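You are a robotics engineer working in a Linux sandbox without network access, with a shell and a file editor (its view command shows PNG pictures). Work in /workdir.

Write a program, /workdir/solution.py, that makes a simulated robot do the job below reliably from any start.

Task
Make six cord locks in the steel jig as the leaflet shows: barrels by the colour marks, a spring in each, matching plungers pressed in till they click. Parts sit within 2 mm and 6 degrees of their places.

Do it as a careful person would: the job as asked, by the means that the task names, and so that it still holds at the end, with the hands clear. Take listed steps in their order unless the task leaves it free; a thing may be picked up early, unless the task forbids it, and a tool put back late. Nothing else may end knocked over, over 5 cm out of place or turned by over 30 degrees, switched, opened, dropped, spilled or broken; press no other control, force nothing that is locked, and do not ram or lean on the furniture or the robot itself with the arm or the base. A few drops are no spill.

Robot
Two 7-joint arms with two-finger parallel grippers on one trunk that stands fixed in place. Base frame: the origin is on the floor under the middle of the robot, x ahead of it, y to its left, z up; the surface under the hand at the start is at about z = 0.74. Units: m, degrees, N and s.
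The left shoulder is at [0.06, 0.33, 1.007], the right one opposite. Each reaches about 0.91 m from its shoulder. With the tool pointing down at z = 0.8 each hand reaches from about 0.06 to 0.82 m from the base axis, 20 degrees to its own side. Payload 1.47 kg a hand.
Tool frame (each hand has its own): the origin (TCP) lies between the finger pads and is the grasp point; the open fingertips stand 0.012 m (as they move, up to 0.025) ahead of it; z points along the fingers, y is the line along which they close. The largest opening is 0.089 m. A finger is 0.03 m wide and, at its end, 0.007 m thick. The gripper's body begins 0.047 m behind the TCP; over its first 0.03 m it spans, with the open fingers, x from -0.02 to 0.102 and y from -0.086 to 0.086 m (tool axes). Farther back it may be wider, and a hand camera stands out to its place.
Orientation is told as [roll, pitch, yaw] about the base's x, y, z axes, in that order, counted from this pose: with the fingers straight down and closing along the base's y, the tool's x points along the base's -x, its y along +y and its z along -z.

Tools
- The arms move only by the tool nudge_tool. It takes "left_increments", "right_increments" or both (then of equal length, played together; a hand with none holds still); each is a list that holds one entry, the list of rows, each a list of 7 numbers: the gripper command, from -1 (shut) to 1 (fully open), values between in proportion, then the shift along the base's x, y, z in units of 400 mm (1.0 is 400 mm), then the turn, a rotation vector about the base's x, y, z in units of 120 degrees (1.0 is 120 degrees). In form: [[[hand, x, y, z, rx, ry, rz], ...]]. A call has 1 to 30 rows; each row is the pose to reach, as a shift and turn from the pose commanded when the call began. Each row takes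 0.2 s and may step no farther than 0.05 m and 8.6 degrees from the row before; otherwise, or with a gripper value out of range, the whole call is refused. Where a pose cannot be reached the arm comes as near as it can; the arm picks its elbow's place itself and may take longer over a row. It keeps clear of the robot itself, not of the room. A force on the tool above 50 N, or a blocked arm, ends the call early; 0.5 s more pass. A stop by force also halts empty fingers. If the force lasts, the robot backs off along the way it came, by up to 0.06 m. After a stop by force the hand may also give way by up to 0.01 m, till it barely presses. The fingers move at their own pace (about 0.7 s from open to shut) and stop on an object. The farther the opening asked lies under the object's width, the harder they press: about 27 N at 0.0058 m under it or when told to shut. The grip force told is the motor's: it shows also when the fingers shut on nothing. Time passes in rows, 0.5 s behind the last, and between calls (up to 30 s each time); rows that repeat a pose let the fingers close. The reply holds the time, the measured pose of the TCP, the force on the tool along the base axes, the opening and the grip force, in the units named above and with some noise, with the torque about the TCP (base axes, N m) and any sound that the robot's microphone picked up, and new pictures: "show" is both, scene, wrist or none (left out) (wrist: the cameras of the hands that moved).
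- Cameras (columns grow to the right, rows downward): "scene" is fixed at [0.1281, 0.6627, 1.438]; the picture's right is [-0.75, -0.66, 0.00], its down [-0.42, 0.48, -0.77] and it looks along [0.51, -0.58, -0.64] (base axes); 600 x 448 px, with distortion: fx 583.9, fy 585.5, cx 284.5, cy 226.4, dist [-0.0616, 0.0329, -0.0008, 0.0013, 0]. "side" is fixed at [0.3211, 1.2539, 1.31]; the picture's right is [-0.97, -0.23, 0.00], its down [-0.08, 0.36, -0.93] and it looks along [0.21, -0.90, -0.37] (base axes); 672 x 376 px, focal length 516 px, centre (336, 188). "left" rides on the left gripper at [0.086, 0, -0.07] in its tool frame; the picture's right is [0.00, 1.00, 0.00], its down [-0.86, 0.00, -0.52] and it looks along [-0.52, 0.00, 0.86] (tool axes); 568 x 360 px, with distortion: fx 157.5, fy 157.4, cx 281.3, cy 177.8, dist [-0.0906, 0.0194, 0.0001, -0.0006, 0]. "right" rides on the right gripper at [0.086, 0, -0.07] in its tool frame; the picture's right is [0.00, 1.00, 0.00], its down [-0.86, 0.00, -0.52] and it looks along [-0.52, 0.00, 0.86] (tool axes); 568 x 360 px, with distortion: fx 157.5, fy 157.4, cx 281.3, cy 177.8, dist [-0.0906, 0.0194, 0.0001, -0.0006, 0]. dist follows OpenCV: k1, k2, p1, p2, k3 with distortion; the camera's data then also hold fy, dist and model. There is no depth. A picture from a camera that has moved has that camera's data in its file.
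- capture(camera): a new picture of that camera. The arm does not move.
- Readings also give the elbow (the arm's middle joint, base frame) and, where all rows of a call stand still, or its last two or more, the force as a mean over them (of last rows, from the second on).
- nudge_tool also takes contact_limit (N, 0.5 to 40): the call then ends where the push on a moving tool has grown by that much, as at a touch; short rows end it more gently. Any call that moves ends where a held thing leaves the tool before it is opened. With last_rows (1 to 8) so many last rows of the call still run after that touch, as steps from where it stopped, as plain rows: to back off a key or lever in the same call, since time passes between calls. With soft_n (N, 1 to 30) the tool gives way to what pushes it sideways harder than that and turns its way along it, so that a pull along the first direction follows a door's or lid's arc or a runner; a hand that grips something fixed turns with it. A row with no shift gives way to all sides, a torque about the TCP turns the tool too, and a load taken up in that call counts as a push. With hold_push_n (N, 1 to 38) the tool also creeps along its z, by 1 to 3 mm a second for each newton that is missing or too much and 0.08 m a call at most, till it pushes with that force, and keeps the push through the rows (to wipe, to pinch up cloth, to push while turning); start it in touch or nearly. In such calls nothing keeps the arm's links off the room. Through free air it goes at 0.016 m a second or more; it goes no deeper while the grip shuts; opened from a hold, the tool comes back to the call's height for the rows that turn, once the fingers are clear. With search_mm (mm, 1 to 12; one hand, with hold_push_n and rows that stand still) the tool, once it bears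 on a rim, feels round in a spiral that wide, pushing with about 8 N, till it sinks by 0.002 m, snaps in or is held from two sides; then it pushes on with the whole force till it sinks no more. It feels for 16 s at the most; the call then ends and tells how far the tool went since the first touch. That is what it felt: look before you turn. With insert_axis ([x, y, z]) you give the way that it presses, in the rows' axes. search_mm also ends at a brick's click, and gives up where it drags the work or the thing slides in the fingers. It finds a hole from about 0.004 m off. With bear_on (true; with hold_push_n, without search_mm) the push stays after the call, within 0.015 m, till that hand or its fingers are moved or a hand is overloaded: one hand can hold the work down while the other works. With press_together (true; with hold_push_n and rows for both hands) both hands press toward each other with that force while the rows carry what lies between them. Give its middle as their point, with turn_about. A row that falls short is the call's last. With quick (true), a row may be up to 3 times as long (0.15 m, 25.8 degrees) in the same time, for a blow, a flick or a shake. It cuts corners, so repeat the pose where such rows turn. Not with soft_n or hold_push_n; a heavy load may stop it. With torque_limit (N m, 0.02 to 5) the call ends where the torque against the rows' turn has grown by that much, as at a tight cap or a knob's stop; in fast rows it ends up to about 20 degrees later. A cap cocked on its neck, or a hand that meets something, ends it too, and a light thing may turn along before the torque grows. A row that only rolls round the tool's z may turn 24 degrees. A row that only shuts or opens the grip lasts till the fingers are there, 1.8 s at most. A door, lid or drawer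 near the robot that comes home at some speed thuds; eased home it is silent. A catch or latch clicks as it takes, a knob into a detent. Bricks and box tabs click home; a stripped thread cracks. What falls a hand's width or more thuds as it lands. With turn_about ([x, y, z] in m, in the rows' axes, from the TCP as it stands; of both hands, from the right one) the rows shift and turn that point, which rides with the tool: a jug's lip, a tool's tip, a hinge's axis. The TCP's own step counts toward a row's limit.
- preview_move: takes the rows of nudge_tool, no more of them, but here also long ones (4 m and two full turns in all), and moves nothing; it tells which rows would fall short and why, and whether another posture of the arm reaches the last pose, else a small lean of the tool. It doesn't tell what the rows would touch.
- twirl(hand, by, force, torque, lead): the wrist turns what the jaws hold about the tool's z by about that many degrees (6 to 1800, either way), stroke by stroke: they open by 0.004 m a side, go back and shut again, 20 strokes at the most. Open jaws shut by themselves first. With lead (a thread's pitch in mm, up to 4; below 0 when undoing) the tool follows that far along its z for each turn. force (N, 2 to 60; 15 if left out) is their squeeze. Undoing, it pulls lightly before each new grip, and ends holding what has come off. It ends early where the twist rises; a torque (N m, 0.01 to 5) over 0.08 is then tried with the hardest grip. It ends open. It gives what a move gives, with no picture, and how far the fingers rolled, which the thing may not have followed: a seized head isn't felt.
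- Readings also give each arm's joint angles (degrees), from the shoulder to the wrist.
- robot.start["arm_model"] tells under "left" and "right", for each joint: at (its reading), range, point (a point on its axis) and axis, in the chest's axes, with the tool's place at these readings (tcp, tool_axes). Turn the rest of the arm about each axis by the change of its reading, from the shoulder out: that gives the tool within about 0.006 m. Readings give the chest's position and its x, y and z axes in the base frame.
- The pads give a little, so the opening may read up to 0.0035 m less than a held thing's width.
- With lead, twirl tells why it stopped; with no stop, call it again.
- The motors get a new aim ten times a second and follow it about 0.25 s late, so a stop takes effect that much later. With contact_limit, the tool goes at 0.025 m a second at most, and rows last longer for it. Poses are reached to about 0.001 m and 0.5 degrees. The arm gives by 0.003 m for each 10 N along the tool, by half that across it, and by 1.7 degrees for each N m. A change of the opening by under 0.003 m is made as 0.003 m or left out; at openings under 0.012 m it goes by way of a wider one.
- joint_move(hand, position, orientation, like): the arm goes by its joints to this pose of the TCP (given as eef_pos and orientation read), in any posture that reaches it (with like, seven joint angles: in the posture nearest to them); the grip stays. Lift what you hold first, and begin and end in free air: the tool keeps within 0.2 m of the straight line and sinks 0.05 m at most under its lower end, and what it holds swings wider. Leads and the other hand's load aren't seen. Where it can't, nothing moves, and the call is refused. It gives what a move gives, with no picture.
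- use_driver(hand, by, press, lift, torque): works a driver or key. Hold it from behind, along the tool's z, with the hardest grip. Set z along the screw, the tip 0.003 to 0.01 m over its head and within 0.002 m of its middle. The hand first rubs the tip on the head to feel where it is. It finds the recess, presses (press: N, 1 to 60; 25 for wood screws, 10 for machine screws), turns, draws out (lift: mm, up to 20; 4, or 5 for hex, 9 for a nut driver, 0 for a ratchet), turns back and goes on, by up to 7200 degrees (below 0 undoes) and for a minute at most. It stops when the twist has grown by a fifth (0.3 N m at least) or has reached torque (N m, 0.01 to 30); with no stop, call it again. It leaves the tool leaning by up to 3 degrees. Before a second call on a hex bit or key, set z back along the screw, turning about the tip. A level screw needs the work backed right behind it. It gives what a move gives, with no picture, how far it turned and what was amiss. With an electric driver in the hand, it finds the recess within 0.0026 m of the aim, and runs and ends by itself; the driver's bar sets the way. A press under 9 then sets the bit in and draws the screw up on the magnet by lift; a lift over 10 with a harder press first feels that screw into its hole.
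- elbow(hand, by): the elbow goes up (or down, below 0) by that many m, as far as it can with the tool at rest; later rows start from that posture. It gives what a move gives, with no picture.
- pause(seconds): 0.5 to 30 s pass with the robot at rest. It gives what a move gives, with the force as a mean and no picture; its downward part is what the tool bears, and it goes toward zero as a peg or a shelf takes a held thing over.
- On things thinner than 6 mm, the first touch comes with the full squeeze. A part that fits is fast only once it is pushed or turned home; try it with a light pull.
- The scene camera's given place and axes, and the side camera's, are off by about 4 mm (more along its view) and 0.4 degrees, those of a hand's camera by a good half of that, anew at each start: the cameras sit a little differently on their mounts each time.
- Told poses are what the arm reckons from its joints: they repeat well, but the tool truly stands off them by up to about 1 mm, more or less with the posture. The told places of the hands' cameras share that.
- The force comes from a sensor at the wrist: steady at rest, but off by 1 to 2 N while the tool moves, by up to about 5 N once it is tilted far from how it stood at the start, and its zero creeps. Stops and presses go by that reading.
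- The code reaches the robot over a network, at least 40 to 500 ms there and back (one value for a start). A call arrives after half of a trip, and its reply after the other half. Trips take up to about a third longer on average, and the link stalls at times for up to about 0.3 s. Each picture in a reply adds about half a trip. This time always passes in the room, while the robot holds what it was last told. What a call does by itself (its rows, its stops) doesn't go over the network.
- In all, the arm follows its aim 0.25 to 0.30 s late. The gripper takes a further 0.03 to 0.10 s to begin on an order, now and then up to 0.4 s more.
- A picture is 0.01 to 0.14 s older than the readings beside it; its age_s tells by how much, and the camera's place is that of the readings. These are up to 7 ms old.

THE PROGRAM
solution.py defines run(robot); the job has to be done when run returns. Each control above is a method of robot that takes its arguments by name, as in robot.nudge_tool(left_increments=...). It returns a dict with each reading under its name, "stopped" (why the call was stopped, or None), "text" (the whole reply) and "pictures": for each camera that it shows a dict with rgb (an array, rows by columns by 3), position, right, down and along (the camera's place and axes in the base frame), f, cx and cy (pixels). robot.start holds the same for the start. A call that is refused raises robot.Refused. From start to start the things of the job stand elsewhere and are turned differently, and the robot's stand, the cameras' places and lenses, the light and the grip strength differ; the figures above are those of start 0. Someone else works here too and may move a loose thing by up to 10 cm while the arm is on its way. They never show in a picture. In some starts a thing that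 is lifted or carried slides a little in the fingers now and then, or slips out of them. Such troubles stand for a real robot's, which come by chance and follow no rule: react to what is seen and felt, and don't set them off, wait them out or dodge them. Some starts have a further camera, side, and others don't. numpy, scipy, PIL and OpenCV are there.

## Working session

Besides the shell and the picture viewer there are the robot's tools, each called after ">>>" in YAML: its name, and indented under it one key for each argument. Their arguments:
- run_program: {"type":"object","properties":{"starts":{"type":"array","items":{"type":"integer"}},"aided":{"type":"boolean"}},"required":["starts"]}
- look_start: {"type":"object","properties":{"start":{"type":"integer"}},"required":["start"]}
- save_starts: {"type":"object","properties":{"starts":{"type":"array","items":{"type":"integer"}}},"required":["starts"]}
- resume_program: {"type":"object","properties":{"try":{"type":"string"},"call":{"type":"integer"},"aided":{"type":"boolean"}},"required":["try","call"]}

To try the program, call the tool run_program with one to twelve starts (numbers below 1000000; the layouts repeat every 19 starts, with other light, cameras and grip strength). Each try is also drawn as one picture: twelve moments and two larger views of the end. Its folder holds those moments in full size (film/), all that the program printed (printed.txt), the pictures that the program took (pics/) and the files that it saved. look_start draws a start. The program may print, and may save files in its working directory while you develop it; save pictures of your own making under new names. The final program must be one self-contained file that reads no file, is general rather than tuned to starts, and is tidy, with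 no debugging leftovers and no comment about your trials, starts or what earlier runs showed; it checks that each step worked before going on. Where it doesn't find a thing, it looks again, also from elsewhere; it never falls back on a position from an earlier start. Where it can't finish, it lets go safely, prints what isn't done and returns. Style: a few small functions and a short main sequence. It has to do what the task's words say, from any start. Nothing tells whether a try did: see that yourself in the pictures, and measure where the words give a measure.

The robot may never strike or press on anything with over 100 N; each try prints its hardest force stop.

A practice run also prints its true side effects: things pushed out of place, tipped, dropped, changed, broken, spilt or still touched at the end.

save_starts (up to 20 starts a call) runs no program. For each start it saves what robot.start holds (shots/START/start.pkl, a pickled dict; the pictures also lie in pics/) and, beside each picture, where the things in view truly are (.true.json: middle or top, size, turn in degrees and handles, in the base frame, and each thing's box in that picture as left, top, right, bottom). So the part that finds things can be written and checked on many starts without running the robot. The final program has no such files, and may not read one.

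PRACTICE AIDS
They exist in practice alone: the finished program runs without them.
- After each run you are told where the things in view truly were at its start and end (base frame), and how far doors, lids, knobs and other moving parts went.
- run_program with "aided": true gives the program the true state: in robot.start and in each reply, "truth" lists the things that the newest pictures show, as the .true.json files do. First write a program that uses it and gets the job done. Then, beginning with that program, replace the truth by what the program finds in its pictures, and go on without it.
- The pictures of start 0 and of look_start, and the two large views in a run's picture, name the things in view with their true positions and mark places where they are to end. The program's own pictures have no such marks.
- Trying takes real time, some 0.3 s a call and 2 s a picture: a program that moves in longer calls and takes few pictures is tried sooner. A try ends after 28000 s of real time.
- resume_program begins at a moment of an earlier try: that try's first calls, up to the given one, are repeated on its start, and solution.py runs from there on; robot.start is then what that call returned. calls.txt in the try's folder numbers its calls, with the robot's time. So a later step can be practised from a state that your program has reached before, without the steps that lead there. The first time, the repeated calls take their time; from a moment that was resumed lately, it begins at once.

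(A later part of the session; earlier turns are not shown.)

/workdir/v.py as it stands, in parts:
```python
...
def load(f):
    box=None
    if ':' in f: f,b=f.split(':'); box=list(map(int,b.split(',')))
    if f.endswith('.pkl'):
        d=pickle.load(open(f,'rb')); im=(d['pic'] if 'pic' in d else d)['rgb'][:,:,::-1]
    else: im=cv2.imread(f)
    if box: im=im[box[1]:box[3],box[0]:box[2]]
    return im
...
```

View /workdir/tmp/a.png

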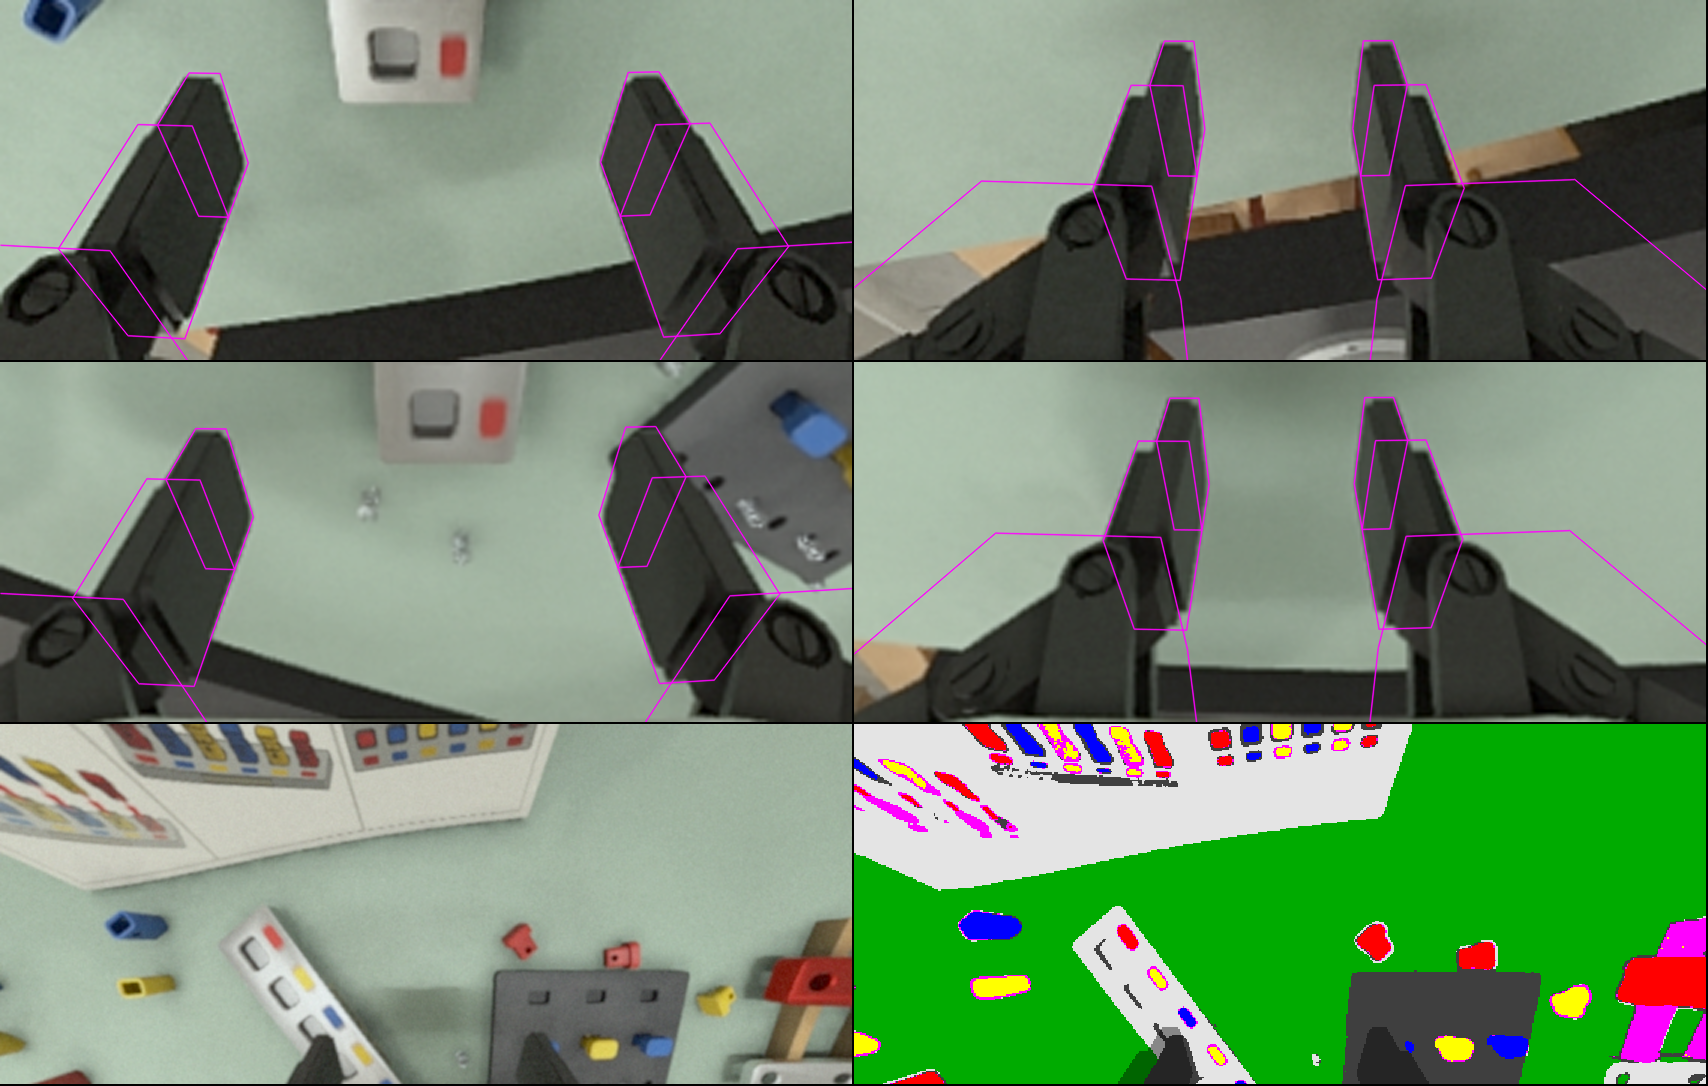

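```bash
cd /workdir; ls; ls src tmp runs; cat src/a_shapes.py
```

```text
geo.py
lib0.py
lib1.py
pics
runs
shots
solution.py
src
start0
tmp
v.py
runs:
002_start0
003_start18
004_start18
005_start18
006_start10
006_start12
006_start17
006_start4

src:
a_shapes.py
b_view.py

tmp:
M.pkl
a.png
m.py
mp.py
sc0.png
sc1.png
sc2.png
sc3.png
sc4.png
t.py
t1.py
t2.py
"""Make six flat cord locks in the steel jig: barrels, then springs, then plungers.

The hand cameras find everything by fitting outlines of known shapes. A part
that lies on its side, or that no single grip can bring to its place, is first
set down on a clear spot between the arms. Lengths are in m, angles in degrees.
"""
from dataclasses import dataclass
from itertools import permutations, product

import cv2
import numpy as np
from scipy.ndimage import binary_fill_holes
from scipy.spatial.transform import Rotation

MM = 0.001
UP = np.array([0.0, 0.0, 1.0])
TABLE = 0.74
BOARD_TOP, SLOT_FLOOR = TABLE + 14 * MM, TABLE + 7 * MM
JIG_TOP, POCKET_FLOOR = TABLE + 20 * MM, TABLE + 10 * MM
BARREL_TOP = POCKET_FLOOR + 30 * MM
OTHER, GREEN, RED, YELLOW, BLUE, DARK, PALE = range(7)
COLOURS = {RED: "red", YELLOW: "yellow", BLUE: "blue"}


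# ---------------------------------------------------------------- poses and shapes

def turn(axis, degrees):
    c, s = np.cos(np.radians(degrees)), np.sin(np.radians(degrees))
    return np.roll([[1, 0, 0], [0, c, -s], [0, s, c]], "xyz".index(axis), (0, 1))


def frame(axes=np.eye(3), origin=(0, 0, 0)):
    pose = np.eye(4)
    pose[:3, :3], pose[:3, 3] = axes, origin
    return pose


def apply(pose, points):
    return np.asarray(points) @ pose[:3, :3].T + pose[:3, 3]


def shifted(pose, shift):
    return frame(pose[:3, :3], pose[:3, 3] + shift)


def bearing(vector):
    return np.degrees(np.arctan2(vector[1], vector[0]))


def apart(a, b):
    """Distance between two points as seen from above."""
    return np.hypot(a[0] - b[0], a[1] - b[1])


def box(xs, ys, zs):
    return np.array(list(product(xs, ys, zs)), float) * MM


def prism(length, width, heights, radius, centre=(0, 0)):
    """Corner points of an upright prism with rounded edges; sizes in mm."""
    arc = np.radians([0, 22.5, 45, 67.5, 90])
    corner = np.c_[length / 2 + radius * (np.cos(arc) - 1), width / 2 + radius * (np.sin(arc) - 1)]
    ring = np.vstack([corner * sign for sign in product((1, -1), repeat=2)]) + centre
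    return np.vstack([np.c_[ring, np.full(len(ring), z)] for z in heights]) * MM


def cord_holes(half_width, height):
    disc = prism(6, 6, [0], 3)[:, [0, 2, 1]]
    return [(disc + (0, side * half_width * MM, height * MM), np.array([0, side, 0])) for side in (1, -1)]


@dataclass(eq=False)
class Kind:
    name: str
    size: np.ndarray
    solids: list     # convex pieces about the middle: x is the long way, z is up
    openings: list   # dark patches, each with its outward direction
    rests: list      # the ways it can lie on a level surface, upright first
    grip: tuple      # the heights between which its sides can be pinched
    lean: float      # set down leaning by this much, it still rights itself

    @property
    def points(self):
        return np.vstack(self.solids)


BARREL = Kind("barrel", np.array([26, 18, 30]) * MM, [prism(26, 18, (-15, 15), 5)],
              [(prism(19, 11, [15], 2), UP)] + cord_holes(9, 6),
              [np.eye(3), turn("x", 90), turn("y", 90), turn("x", 180)], (0, 15 * MM), 8)
PLUNGER = Kind("plunger", np.array([26, 18, 28]) * MM,
               [prism(26, 18, (5, 14), 5), prism(18, 10, (-14, 5), 2)], cord_holes(5, -8),
               [np.eye(3), turn("x", 79), turn("y", 79), turn("x", 180)], (5 * MM, 14 * MM), 0)
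SPRING = Kind("spring", np.array([10, 10, 18]) * MM, [prism(10, 10, (-9, 9), 5)], [],
              [np.eye(3), turn("x", 90)], (-3 * MM, 9 * MM), 12)
JIG = prism(276, 62, (-20, 0), 4)
POCKETS = np.array([(44 * i - 110, 6, 0) for i in range(6)]) * MM
MARKS = [prism(23, 11.5, [0], 3, (44 * i - 110, -20)) for i in range(6)]
BOARD = prism(200, 146, (-14, 0), 6)
CAMERA = np.array([86, 0, -70]) * MM


@dataclass(eq=False)
class Part:
    kind: Kind
    colour: int
    pose: np.ndarray

    @property
    def place(self):
        return self.pose[:3, 3]

    @property
    def upright(self):
        return self.pose[2, 2] > 0.96

    @property
    def model(self):
        return [(solid, self.colour) for solid in self.kind.solids]

    @property
    def solids(self):
        return [apply(self.pose, solid) for solid in self.kind.solids]


def resting(kind, axes, place, floor):
    """The pose of a part that is turned so and touches a level floor."""
    return frame(axes, (place[0], place[1], floor - (kind.points @ axes[2]).min()))


def reach_of_tips(width):
    """How far the fingertips stand ahead of the TCP: they swing on 55 mm links."""
    return (np.sqrt(55 ** 2 - (width / MM / 2 - 8.9) ** 2) - 30.5) * MM


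def gripper(width):
    """Boxes round the fingers, their links and the body, in the tool's frame."""
    gap, tip = width / MM / 2, reach_of_tips(width) / MM
    pieces = []
    for side in (1, -1):
        pieces += [box((-15, 15), (side * gap, side * (gap + 7)), (tip - 15, tip)),
                   box((-15, 15), (side * gap, side * (gap + 11)), (tip - 40, tip - 15)),
                   np.vstack([box((-19, 19), (side * gap, side * (gap + 28)), (tip - 60, tip - 42)),
                              box((-19, 19), (side * 10, side * (gap + 46)), (tip - 78, -60))])]
    return pieces
```

```bash
cd /workdir; cat src/b_view.py; cat tmp/t1.py; cat tmp/t2.py; cat lib1.py; cat v.py; cat solution.py
```

```text
# ---------------------------------------------------------------- pictures

def chroma(rgb):
    """Red and blue against green, as logarithms that don't change with brightness."""
    level = np.log(rgb + 4)
    return level[..., 0] - level[..., 1], level[..., 2] - level[..., 1]


def balanced(rgb):
    """Take out cast and exposure: roughly by the white gripper, then by the green table."""
    rgb = rgb.astype(np.float32)
    rough = rgb[:200] / np.median(rgb[320:350, 250:310], (0, 1)) * 150
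    red, blue = chroma(rough)
    table = rgb[:200][(abs(red + 0.15) < 0.08) & (abs(blue + 0.04) < 0.12) & (rgb[:200, :, 1] > 50)]
    seen = np.median(table, 0) if len(table) > 2000 else np.median(rgb[320:350, 250:310], (0, 1)) * (0.86, 1, 0.96)
    return (rgb * np.array([139, 160, 139]) / seen).astype(np.float32)


def labelled(rgb):
    red, blue = chroma(cv2.GaussianBlur(rgb, (0, 0), 0.6))
    hue, strength = np.degrees(np.arctan2(blue + 0.05, red)), np.hypot(red, blue + 0.05)
    red, blue = chroma(cv2.GaussianBlur(rgb, (0, 0), 1.0))
    green, level = -(red + blue) / 2, cv2.GaussianBlur(rgb[..., 1], (0, 0), 0.6)
    return np.select([(strength > 0.35) & (abs(hue + 5) < 25),
                      (strength > 0.45) & (abs(hue + 86) < 10),
                      (strength > 0.30) & (abs(hue - 133) < 25),
                      (green > 0.085) & (green < 0.26) & (abs(red - blue) < 0.17) & (level > 45),
                      (strength < 0.3) & (level < 95), strength < 0.2],
                     [RED, YELLOW, BLUE, GREEN, DARK, PALE], OTHER).astype(np.uint8)


def disc(radius):
    return cv2.getStructuringElement(cv2.MORPH_ELLIPSE, (2 * int(round(radius)) + 1,) * 2)


def grown(mask, radius):
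    return cv2.dilate(mask.astype(np.uint8), disc(radius)) > 0


def fill(canvas, corners, value=1):
    hull = cv2.convexHull(np.int32(np.clip(corners, -4000, 4000) * 16))
    cv2.fillConvexPoly(canvas, hull, value, cv2.LINE_8, 4)
    return canvas


def sample(image, pixels, how=cv2.INTER_LINEAR):
    flat = np.float32(pixels).reshape(-1, pixels.shape[-2], 2)
    values = cv2.remap(image, flat[..., 0], flat[..., 1], how)
    return values.reshape(pixels.shape[:-1] + image.shape[2:])


class View:
    """A hand camera's picture, with each pixel's colour class and the camera's pose."""

    def __init__(self, picture, tool, width, mount):
        axes = np.column_stack([picture["right"], picture["down"], picture["along"]])
        self.tool, self.pose = tool, frame(axes, picture["position"]) @ mount
        self.focal = np.array([picture["f"], picture.get("fy", picture["f"])])
        self.centre = np.array([picture["cx"], picture["cy"]])
        self.dist = np.asarray(picture.get("dist", np.zeros(5)), float)
        self.rgb = balanced(picture["rgb"])
        self.label = labelled(self.rgb)
        hand = self.covered([apply(tool, piece) for piece in gripper(width)])
        hand[285:] = True
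        self.open = (~grown(hand, 1)).astype(np.uint8)

    @property
    def eye(self):
        return self.pose[:3, 3]

    def project(self, points):
        x, y, z = np.moveaxis((points - self.eye) @ self.pose[:3, :3], -1, 0)
        x, y = x / np.maximum(z, 0.005), y / np.maximum(z, 0.005)
        k1, k2, p1, p2, k3 = self.dist
        r2 = np.minimum(x * x + y * y, 9)
        radial = 1 + r2 * (k1 + r2 * (k2 + r2 * k3))
        return np.stack([x * radial + 2 * p1 * x * y + p2 * (r2 + 2 * x * x),
                         y * radial + 2 * p2 * x * y + p1 * (r2 + 2 * y * y)], -1) * self.focal + self.centre

    def ground(self, pixel, height):
        """The point at this height that the pixel shows."""
        plain = cv2.undistortPoints(np.float64([[(pixel - self.centre) / self.focal]]), np.eye(3), self.dist)
        ray = self.pose[:3, :3] @ np.append(plain[0, 0], 1)
        return self.eye + ray * (height - self.eye[2]) / min(ray[2], -0.01)

    def covered(self, solids):
        mask = np.zeros(self.label.shape, np.uint8)
        for solid in solids:
            fill(mask, self.project(solid))
        return mask > 0

    def read(self, points):
        """The colour class at each point, and whether the picture shows the point."""
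        pixels = self.project(points)
        return sample(self.label, pixels, cv2.INTER_NEAREST), sample(self.open, pixels, cv2.INTER_NEAREST) > 0

    def slant(self, point):
        """How far from straight down the camera looks at the point."""
        return np.degrees(np.arctan2(apart(point, self.eye), self.eye[2] - point[2]))

    def scale(self, point):
        return self.focal[0] / ((point - self.eye) @ self.pose[:3, 2])


# ---------------------------------------------------------------- fitting outlines

def rim(view, solid, pose):
    """Points along a convex piece's outline, and the outward direction at each in the picture."""
    pixels = view.project(apply(pose, solid))
    order = cv2.convexHull(np.float32(pixels), returnPoints=False).ravel()
    order = np.append(order, order[0])
    sides = np.diff(pixels[order], axis=0)
    lengths = np.hypot(*sides.T) + 1e-9
    ends = np.append(0, np.cumsum(lengths))
    steps = np.linspace(0, ends[-1], int(np.clip(ends[-1] / 1.5, 8, 300)), endpoint=False)
    points = np.column_stack([np.interp(steps, ends, solid[order, k]) for k in range(3)])
    along = (sides / lengths[:, None])[np.searchsorted(ends, steps, "right") - 1]
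    return points, along[:, ::-1] * (1, -1)


def edges(view, model, pose, reach):
    """Outline points, their directions and where the picture has each edge, within reach pixels."""
    found, steps = [], np.linspace(-reach, reach, 13)
    for solid, colour in model:
        points, normals = rim(view, solid, pose)
        pixels = view.project(apply(pose, points))
        probes = pixels[:, None] + normals[:, None] * steps[:, None]
        colours, labels = sample(view.rgb, probes), sample(view.label, probes, cv2.INTER_NEAREST)
        inside, outside = colours[:, :2].mean(1), colours[:, -2:].mean(1)
        contrast = ((inside - outside) ** 2).sum(1) + 1e-6
        share = ((colours - outside[:, None]) * (inside - outside)[:, None]).sum(2) / contrast[:, None]
        offset = (share.clip(0, 1).mean(1) - 0.5) * 13 * (steps[1] - steps[0])
        good = (labels[:, 0] == colour) & (labels[:, -1] != colour) & (contrast > 20 ** 2)
        good &= sample(view.open, probes, cv2.INTER_NEAREST).all(1)
        found.append(np.c_[points, normals, (pixels * normals).sum(1) + offset][good])
    return np.vstack(found)


def moved(pose, change):
    return frame(Rotation.from_rotvec(change[3:], degrees=True).as_matrix() @ pose[:3, :3], pose[:3, 3] + change[:3] * MM)


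def refine(views, model, pose, give, reaches=(4, 3, 2.5, 2.5)):
    """Move a model till its outline meets the edges in the views; also count the edge points that agree.

    give says how freely it may shift (mm) and turn about x, y and z.
    """
    change, misses = np.zeros(6), np.zeros(0)
    for reach in reaches:
        seen = [(view, edges(view, model, moved(pose, change), reach)) for view in views]

        def misfit(trial):
            now = moved(pose, trial)
            return np.concatenate([(view.project(apply(now, e[:, :3])) * e[:, 3:5]).sum(1) - e[:, 5] for view, e in seen])

        start, first = change, misfit(change)
        slope = np.column_stack([(misfit(start + 0.01 * unit) - first) / 0.01 for unit in np.eye(6)])
        misses, prior = first, np.diag(1 / np.square(give))
        for _ in range(4):
            weighted = slope.T / (1 + (5 * misses / reach) ** 2)
            change = start - np.linalg.solve(weighted @ slope + prior, weighted @ first + prior @ start)
            misses = first + slope @ (change - start)
    return moved(pose, change), int((abs(misses) < 0.7).sum())
import sys; sys.path.insert(0,'/workdir')
exec(open('/workdir/src/a_shapes.py').read()); exec(open('/workdir/src/b_view.py').read())
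from geo import L
from v import mosaic
import copy
np.set_printoptions(precision=2,suppress=True,linewidth=170)
def mk(f,mount=np.eye(4)):
    d=L(f); return View(d['pic'],frame(d['R'],d['p']),d.get('w') or d['r']['left_width'],mount)
def draw(v,solids,box,s=4,lab=False):
    im=v.rgb
    if lab: im=np.array([[255,0,255],[0,150,0],[255,0,0],[255,255,0],[0,0,255],[40,40,40],[220,220,220]])[v.label]*(0.5+0.5*v.open[...,None])
    im=np.clip((np.clip(im[box[1]:box[3],box[0]:box[2],::-1],0,255)/255.)**0.75*255,0,255).astype(np.uint8)
    im=cv2.resize(im,None,fx=s,fy=s,interpolation=cv2.INTER_CUBIC if not lab else cv2.INTER_NEAREST)
    for so in solids:
        uv=(v.project(so)-box[:2]+0.5)*s-0.5
        cv2.polylines(im,[cv2.convexHull(np.int32(np.clip(uv,-5000,5000)*16))],True,(255,0,255),1,cv2.LINE_AA,4)
    return im
def show(ims,c=2): cv2.imwrite('/workdir/tmp/a.png',mosaic(ims,c))
exec(open('/workdir/tmp/t1.py').read())
# multi-view calibration with the marks, as a reference
from scipy.optimize import least_squares
cols=[RED,BLUE,YELLOW,BLUE,YELLOW,RED]
ims=[]; M={}
for s in (4,10,12,17):
    T=L(f'runs/006_start{s}/truth.pkl'); j=[t for t in T if 'jig' in t['name']][0]
    J=frame(turn('z',j['yaw']),np.array(j['centre'])+[0,0,0.01]); J0=J
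    vs=[mk(f'runs/006_start{s}/{n}.pkl') for n in ('jig0','jig1','jig2','sv_left1','sv_left2')]
    told=[v.pose for v in vs]; model=list(zip(MARKS,cols)); x=np.zeros(12)
    for reach in (6,4,3,2.5,2.5):
        for v,t in zip(vs,told): v.pose=t@moved(np.eye(4),x[:6])
        E=[edges(v,model,moved(J,x[6:]),reach) for v in vs]
        def f(x):
            o=[]
            for v,t,e in zip(vs,told,E):
                v.pose=t@moved(np.eye(4),x[:6]); o.append((v.project(apply(moved(J,x[6:]),e[:,:3]))*e[:,3:5]).sum(1)-e[:,5])
            return np.concatenate(o+[x[8:11]/[0.1,0.1,0.1]])
        r=least_squares(f,x,loss='soft_l1',f_scale=0.4); x=r.x
    print(s,'mount',x[:6],'jig',x[6:],'res mean/sd',r.fun.mean().round(2),r.fun.std().round(2),len(r.fun))
    M[s]=moved(np.eye(4),x[:6])
    if s in(4,17):
        for n in ('jig1','bar0'):
            v=mk(f'runs/006_start{s}/{n}.pkl',M[s]); w=L(f'runs/006_start{s}/{n}.pkl')['w']
            ims.append(draw(v,[apply(v.tool,p) for p in gripper(w)],(140,185,424,305),3))
import pickle; pickle.dump(M,open('tmp/M.pkl','wb'))
v=mk('runs/006_start17/sv_right2.pkl'); ims+=[draw(v,[],(0,0,568,240),1.5),draw(v,[],(0,0,568,240),1.5,True)]
show(ims)
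import numpy as np, cv2, pickle, time, os
from scipy.spatial.transform import Rotation as Rot
R0=np.diag([-1.,1,-1])
def rot(axis,deg): return Rot.from_euler(axis,deg,degrees=True).as_matrix()
def tool(h,t=0): return rot('z',h)@rot('y',-t)@np.diag([1.,-1,-1])
class Arm:
    def __init__(s,robot,side,shared):
        s.robot,s.side,s.sh=robot,side,shared
        s.grip=1.0; s.cp,s.cR=s.p,s.R
    def get(s,k): return s.sh['r'][f'{s.side}_{k}']
    @property
    def p(s): return np.array(s.get('eef_pos'))
    @property
    def R(s): return Rot.from_euler('xyz',s.get('orientation'),degrees=True).as_matrix()@R0
    def home(s,p,R,like=[0,10,0,110,0,80,0]):
        s.sh['r']=s.robot.joint_move(hand=s.side,position=list(map(float,p)),orientation=Rot.from_matrix(R@R0).as_euler('xyz',degrees=True).tolist(),like=like); s.cp,s.cR=np.array(p,float),R
    def move(s,p=None,R=None,w=None,step=0.045,hold=0,**kw):
        if w is not None: s.grip=max(-1,min(1,w/0.0444-1))
        p=s.cp if p is None else np.array(p,float); R=s.cR if R is None else R
        d=p-s.cp; v=Rot.from_matrix(R@s.cR.T).as_rotvec(degrees=True)
        n=int(max(1,np.ceil(np.linalg.norm(d)/step),np.ceil(np.linalg.norm(v)/8)))
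        rows=[[s.grip,*(d*k/n/0.4),*(v*k/n/120)] for k in range(1,n+1)]
        rows+=rows[-1:]*hold
        r=s.sh['r']=s.robot.nudge_tool(**{f'{s.side}_increments':[[list(map(float,x)) for x in rows]]},**kw)
        s.cp,s.cR=p,R
        if r['stopped']: s.cp=s.cp+d*((s.p-p)@d)/(d@d+1e-12)
        if 'out of reach' in r['text']: s.cp,s.cR=s.p,s.R; print('REACH')
        return r
    def look(s,name=None,cam=None):
        cam=cam or s.side
        r=s.robot.capture(camera=cam)
        pic=r['pictures'][cam]
        if name:
            pickle.dump(dict(pic=pic,p=s.p,R=s.R,w=s.get('width'),truth=r.get('truth')),open(name+'.pkl','wb'))
        s.truth=r.get('truth')
        return pic
    def tr(s,near,rad=0.015,cam=None):
        s.look(cam=cam)
        for t in s.truth:
            if np.hypot(t['centre'][0]-near[0],t['centre'][1]-near[1])<rad and 'jig' not in t['name']: print('   truth',t['name'],t['centre'],t['yaw'],t['tilt'])
def arms(robot):
    sh={'r':robot.start}
    return Arm(robot,'left',sh),Arm(robot,'right',sh)
def st(A,tag=''):
    r=A.sh['r']
    extra=[l[:90] for l in r['text'].split('\n') if not l.startswith(('left_','right_','chest','time_s','truth')) and 'joints allow' not in l]
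    print(tag,'p',A.get('eef_pos'),'F',A.get('force'),'w',A.get('width'),extra)
Z=lambda p,z:np.array([p[0],p[1],z])
def near(a,ref=0,per=180): return (a-ref+per/2)%per-per/2+ref
import sys,cv2,pickle,numpy as np
# usage: v.py scale cols file[:x0,y0,x1,y1] ...
def load(f):
    box=None
    if ':' in f: f,b=f.split(':'); box=list(map(int,b.split(',')))
    if f.endswith('.pkl'):
        d=pickle.load(open(f,'rb')); im=(d['pic'] if 'pic' in d else d)['rgb'][:,:,::-1]
    else: im=cv2.imread(f)
    if box: im=im[box[1]:box[3],box[0]:box[2]]
    return im
def mosaic(ims,cols):
    h=max(i.shape[0] for i in ims); w=max(i.shape[1] for i in ims)
    rows=(len(ims)+cols-1)//cols
    out=np.zeros((rows*(h+2),cols*(w+2),3),np.uint8)
    for k,i in enumerate(ims): out[k//cols*(h+2):k//cols*(h+2)+i.shape[0],k%cols*(w+2):k%cols*(w+2)+i.shape[1]]=i
    return out
if __name__=='__main__':
    s=float(sys.argv[1]); cols=int(sys.argv[2])
    cv2.imwrite('/workdir/tmp/a.png',mosaic([cv2.resize(load(f),None,fx=s,fy=s,interpolation=cv2.INTER_CUBIC if s>=1 else cv2.INTER_AREA) for f in sys.argv[3:]],cols))
import numpy as np, cv2, pickle, time, os
from scipy.spatial.transform import Rotation as Rot
R0=np.diag([-1.,1,-1])
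def rot(axis,deg): return Rot.from_euler(axis,deg,degrees=True).as_matrix()
def tool(h,t=0): return rot('z',h)@rot('y',-t)@np.diag([1.,-1,-1])
class Arm:
    def __init__(s,robot,side,shared):
        s.robot,s.side,s.sh=robot,side,shared
        s.grip=1.0; s.cp,s.cR=s.p,s.R
    def get(s,k): return s.sh['r'][f'{s.side}_{k}']
    @property
    def p(s): return np.array(s.get('eef_pos'))
    @property
    def R(s): return Rot.from_euler('xyz',s.get('orientation'),degrees=True).as_matrix()@R0
    def home(s,p,R,like=[0,10,0,110,0,80,0]):
        s.sh['r']=s.robot.joint_move(hand=s.side,position=list(map(float,p)),orientation=Rot.from_matrix(R@R0).as_euler('xyz',degrees=True).tolist(),like=like); s.cp,s.cR=np.array(p,float),R
    def move(s,p=None,R=None,w=None,step=0.045,hold=0,**kw):
        if w is not None: s.grip=max(-1,min(1,w/0.0444-1))
        p=s.cp if p is None else np.array(p,float); R=s.cR if R is None else R
        d=p-s.cp; v=Rot.from_matrix(R@s.cR.T).as_rotvec(degrees=True)
        n=int(max(1,np.ceil(np.linalg.norm(d)/step),np.ceil(np.linalg.norm(v)/8)))
        rows=[[s.grip,*(d*k/n/0.4),*(v*k/n/120)] for k in range(1,n+1)]
        rows+=rows[-1:]*hold
        r=s.sh['r']=s.robot.nudge_tool(**{f'{s.side}_increments':[[list(map(float,x)) for x in rows]]},**kw)
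        s.cp,s.cR=p,R
        if r['stopped']: s.cp=s.cp+d*((s.p-p)@d)/(d@d+1e-12)
        if 'out of reach' in r['text']: s.cp,s.cR=s.p,s.R; print('REACH')
        return r
    def look(s,name=None,cam=None):
        cam=cam or s.side
        r=s.robot.capture(camera=cam)
        pic=r['pictures'][cam]
        if name:
            pickle.dump(dict(pic=pic,p=s.p,R=s.R,w=s.get('width'),truth=r.get('truth')),open(name+'.pkl','wb'))
        s.truth=r.get('truth')
        return pic
    def tr(s,near,rad=0.015,cam=None):
        s.look(cam=cam)
        for t in s.truth:
            if np.hypot(t['centre'][0]-near[0],t['centre'][1]-near[1])<rad and 'jig' not in t['name']: print('   truth',t['name'],t['centre'],t['yaw'],t['tilt'])
def arms(robot):
    sh={'r':robot.start}
    return Arm(robot,'left',sh),Arm(robot,'right',sh)
def st(A,tag=''):
    r=A.sh['r']
    extra=[l[:90] for l in r['text'].split('\n') if not l.startswith(('left_','right_','chest','time_s','truth')) and 'joints allow' not in l]
    print(tag,'p',A.get('eef_pos'),'F',A.get('force'),'w',A.get('width'),extra)
Z=lambda p,z:np.array([p[0],p[1],z])
def near(a,ref=0,per=180): return (a-ref+per/2)%per-per/2+ref
def run(robot):
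    L,Rr=arms(robot)
    Rr.home([0.42,-0.3,0.95],tool(0,20)); L.home([0.42,0.4,0.95],tool(0,20))
    for A,ys in ((Rr,(-0.27,-0.04)),(L,(0.48,0.22))):
        for k,(x,y) in enumerate([(0.40,ys[0]),(0.40,ys[1]),(0.66,ys[1]),(0.66,ys[0])]):
            A.move([x,y,0.87],tool(0,20),hold=1); A.look(f'sv_{A.side}{k}')
        A.move([0.42,np.sign(ys[0])*0.45,0.95],tool(0,0))
    T={}
    for cam in ('scene','side'):
        try:
            for t in robot.capture(camera=cam)['truth']: T[(t['name'],tuple(t['centre']))]=t
        except Exception as e: print(e)
    T=list(T.values()); pickle.dump(T,open('truth.pkl','wb'))
    rng=np.random.default_rng(int(T[0]['centre'][0]*1000))
    def close(A,c,name,h,t,w,z):
        d=np.array([np.cos(np.radians(h)),np.sin(np.radians(h)),0])
        A.move(Z(A.cp,0.87)); A.move(Z(c-0.045*d,0.87),tool(h,t),w=w); A.move(Z(c-0.045*d,z),hold=1); A.look(name)
    jig=[t for t in T if 'jig' in t['name']][0]
    for k,h in enumerate((-90,0,90)):
        hh=near(jig['yaw'],0,90)+h
        close(L,np.array(jig['centre'])-[0.02,0,0],f'jig{k}',hh,0,0.088,0.85)
    for k,t in enumerate([t for t in T if 'barrel' in t['name'] and t['centre'][0]<0.72][:3]):
        close(L,np.array(t['centre']),f'bar{k}',near(t['yaw'],0,90),10*k,0.04,0.815)
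    L.move(Z(L.cp,0.9)); L.move([0.42,0.45,0.95],tool(0,0))
    for k,t in enumerate([t for t in T if 'spring' in t['name']][:4]):
        close(Rr,np.array(t['centre']),f'spr{k}',20,5*k,0.03,0.815)
    for k,t in enumerate([t for t in T if 'plunger' in t['name'] and t['centre'][0]<0.8][:3]):
        close(Rr,np.array(t['centre']),f'plu{k}',0,20,0.04,0.815)
```

```bash
cd /workdir; python3 v.py 1 2 start0/pics/000_scene.png start0/pics/000_side.png runs/006_start4/sv_right2.pkl runs/006_start4/sv_left1.pkl runs/006_start12/sv_right1.pkl runs/006_start10/sv_right2.pkl; cat geo.py; python3 - <<'E'
import pickle,json,glob
print(glob.glob('/workdir/shots/0/*'),glob.glob('/workdir/shots/0/pics/*'))
T=pickle.load(open('/workdir/runs/006_start4/truth.pkl','rb'))
for t in T: print({k:t[k] for k in t if k!='box'})
E
```

```text
import numpy as np, cv2, pickle
def project(pic,P):
    d=np.asarray(P,float)-pic['position']
    z=d@pic['along']; x=d@pic['right']/z; y=d@pic['down']/z
    k1,k2,p1,p2,k3=pic.get('dist',np.zeros(5)); r2=x*x+y*y
    k=1+r2*(k1+r2*(k2+r2*k3))
    return np.stack([pic['f']*(x*k+2*p1*x*y+p2*(r2+2*x*x))+pic['cx'],pic.get('fy',pic['f'])*(y*k+p1*(r2+2*y*y)+2*p2*x*y)+pic['cy']],-1)
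def rectify(pic,c,yaw,w,h,res,grid=0.005):
    a=np.radians(yaw); ex=np.array([np.cos(a),np.sin(a),0]); ey=np.array([-np.sin(a),np.cos(a),0])
    u=np.arange(-w/2,w/2,res); v=np.arange(h/2,-h/2,-res)
    P=np.array(c)+u[None,:,None]*ex+v[:,None,None]*ey
    uv=project(pic,P).astype(np.float32)
    im=cv2.remap(pic['rgb'][:,:,::-1].copy(),uv[...,0],uv[...,1],cv2.INTER_CUBIC)
    if grid:
        for i,x in enumerate(u):
            if abs(x/grid-round(x/grid))<res/grid/2-1e-9:
                for j,y in enumerate(v):
                    if abs(y/grid-round(y/grid))<res/grid/2-1e-9: cv2.circle(im,(i,j),2 if abs(x)<res/2 or abs(y)<res/2 else 1,(255,0,255),-1)
    return im
def L(f): return pickle.load(open(f,'rb'))
['/workdir/shots/0/start.pkl', '/workdir/shots/0/pics'] ['/workdir/shots/0/pics/000_scene.png', '/workdir/shots/0/pics/000_left.json', '/workdir/shots/0/pics/000_left.png', '/workdir/shots/0/pics/000_side.true.json', '/workdir/shots/0/pics/000_scene.json', '/workdir/shots/0/pics/000_scene.true.json', '/workdir/shots/0/pics/000_right.true.json', '/workdir/shots/0/pics/000_right.png', '/workdir/shots/0/pics/000_left.true.json', '/workdir/shots/0/pics/000_side.json', '/workdir/shots/0/pics/000_right.json', '/workdir/shots/0/pics/000_side.png']
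{'name': 'steel lock jig', 'centre': [0.641, 0.059, 0.75], 'size': [0.276, 0.062, 0.02], 'yaw': -19.0, 'tilt': 0, 'foot_top_z': [0.74, 0.76]}
{'name': 'red flat barrel', 'centre': [0.441, 0.272, 0.755], 'size': [0.026, 0.018, 0.03], 'yaw': 161.0, 'tilt': 0, 'foot_top_z': [0.74, 0.77]}
{'name': 'large lock spring', 'centre': [0.428, -0.013, 0.749], 'size': [0.01, 0.01, 0.018], 'yaw': 12.0, 'tilt': 0, 'foot_top_z': [0.74, 0.758]}
{'name': 'blue flat barrel', 'centre': [0.682, 0.463, 0.755], 'size': [0.026, 0.018, 0.03], 'yaw': -102.0, 'tilt': 0, 'foot_top_z': [0.74, 0.77]}
{'name': 'large lock spring', 'centre': [0.506, -0.094, 0.749], 'size': [0.01, 0.01, 0.018], 'yaw': 143.0, 'tilt': 0, 'foot_top_z': [0.74, 0.758]}
{'name': 'yellow flat barrel', 'centre': [0.682, 0.397, 0.755], 'size': [0.026, 0.018, 0.03], 'yaw': 143.0, 'tilt': 0, 'foot_top_z': [0.74, 0.77]}
{'name': 'large lock spring', 'centre': [0.517, -0.13, 0.749], 'size': [0.01, 0.01, 0.018], 'yaw': -56.0, 'tilt': 0, 'foot_top_z': [0.74, 0.758]}
{'name': 'blue flat barrel', 'centre': [0.608, 0.22, 0.755], 'size': [0.026, 0.018, 0.03], 'yaw': 122.0, 'tilt': 0, 'foot_top_z': [0.74, 0.77]}
{'name': 'large lock spring', 'centre': [0.618, -0.17, 0.756], 'size': [0.01, 0.01, 0.018], 'yaw': 60.0, 'tilt': 0, 'foot_top_z': [0.747, 0.765]}
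{'name': 'yellow flat barrel', 'centre': [0.735, 0.437, 0.755], 'size': [0.026, 0.018, 0.03], 'yaw': 22.0, 'tilt': 0, 'foot_top_z': [0.74, 0.77]}
{'name': 'large lock spring', 'centre': [0.658, -0.287, 0.749], 'size': [0.01, 0.01, 0.018], 'yaw': 163.0, 'tilt': 0, 'foot_top_z': [0.74, 0.758]}
{'name': 'red flat barrel', 'centre': [0.742, 0.334, 0.755], 'size': [0.026, 0.018, 0.03], 'yaw': -164.0, 'tilt': 0, 'foot_top_z': [0.74, 0.77]}
{'name': 'large lock spring', 'centre': [0.519, -0.241, 0.749], 'size': [0.01, 0.01, 0.018], 'yaw': -100.0, 'tilt': 0, 'foot_top_z': [0.74, 0.758]}
{'name': 'red flat plunger', 'centre': [0.787, -0.169, 0.748], 'size': [0.026, 0.018, 0.028], 'yaw': 89.0, 'tilt': 79, 'foot_top_z': [0.736, 0.759]}
{'name': 'blue flat plunger', 'centre': [0.672, -0.097, 0.761], 'size': [0.026, 0.018, 0.028], 'yaw': -90.0, 'tilt': 0, 'foot_top_z': [0.747, 0.775]}
{'name': 'yellow flat plunger', 'centre': [0.875, -0.277, 0.748], 'size': [0.026, 0.018, 0.028], 'yaw': -129.0, 'tilt': 79, 'foot_top_z': [0.736, 0.759]}
```

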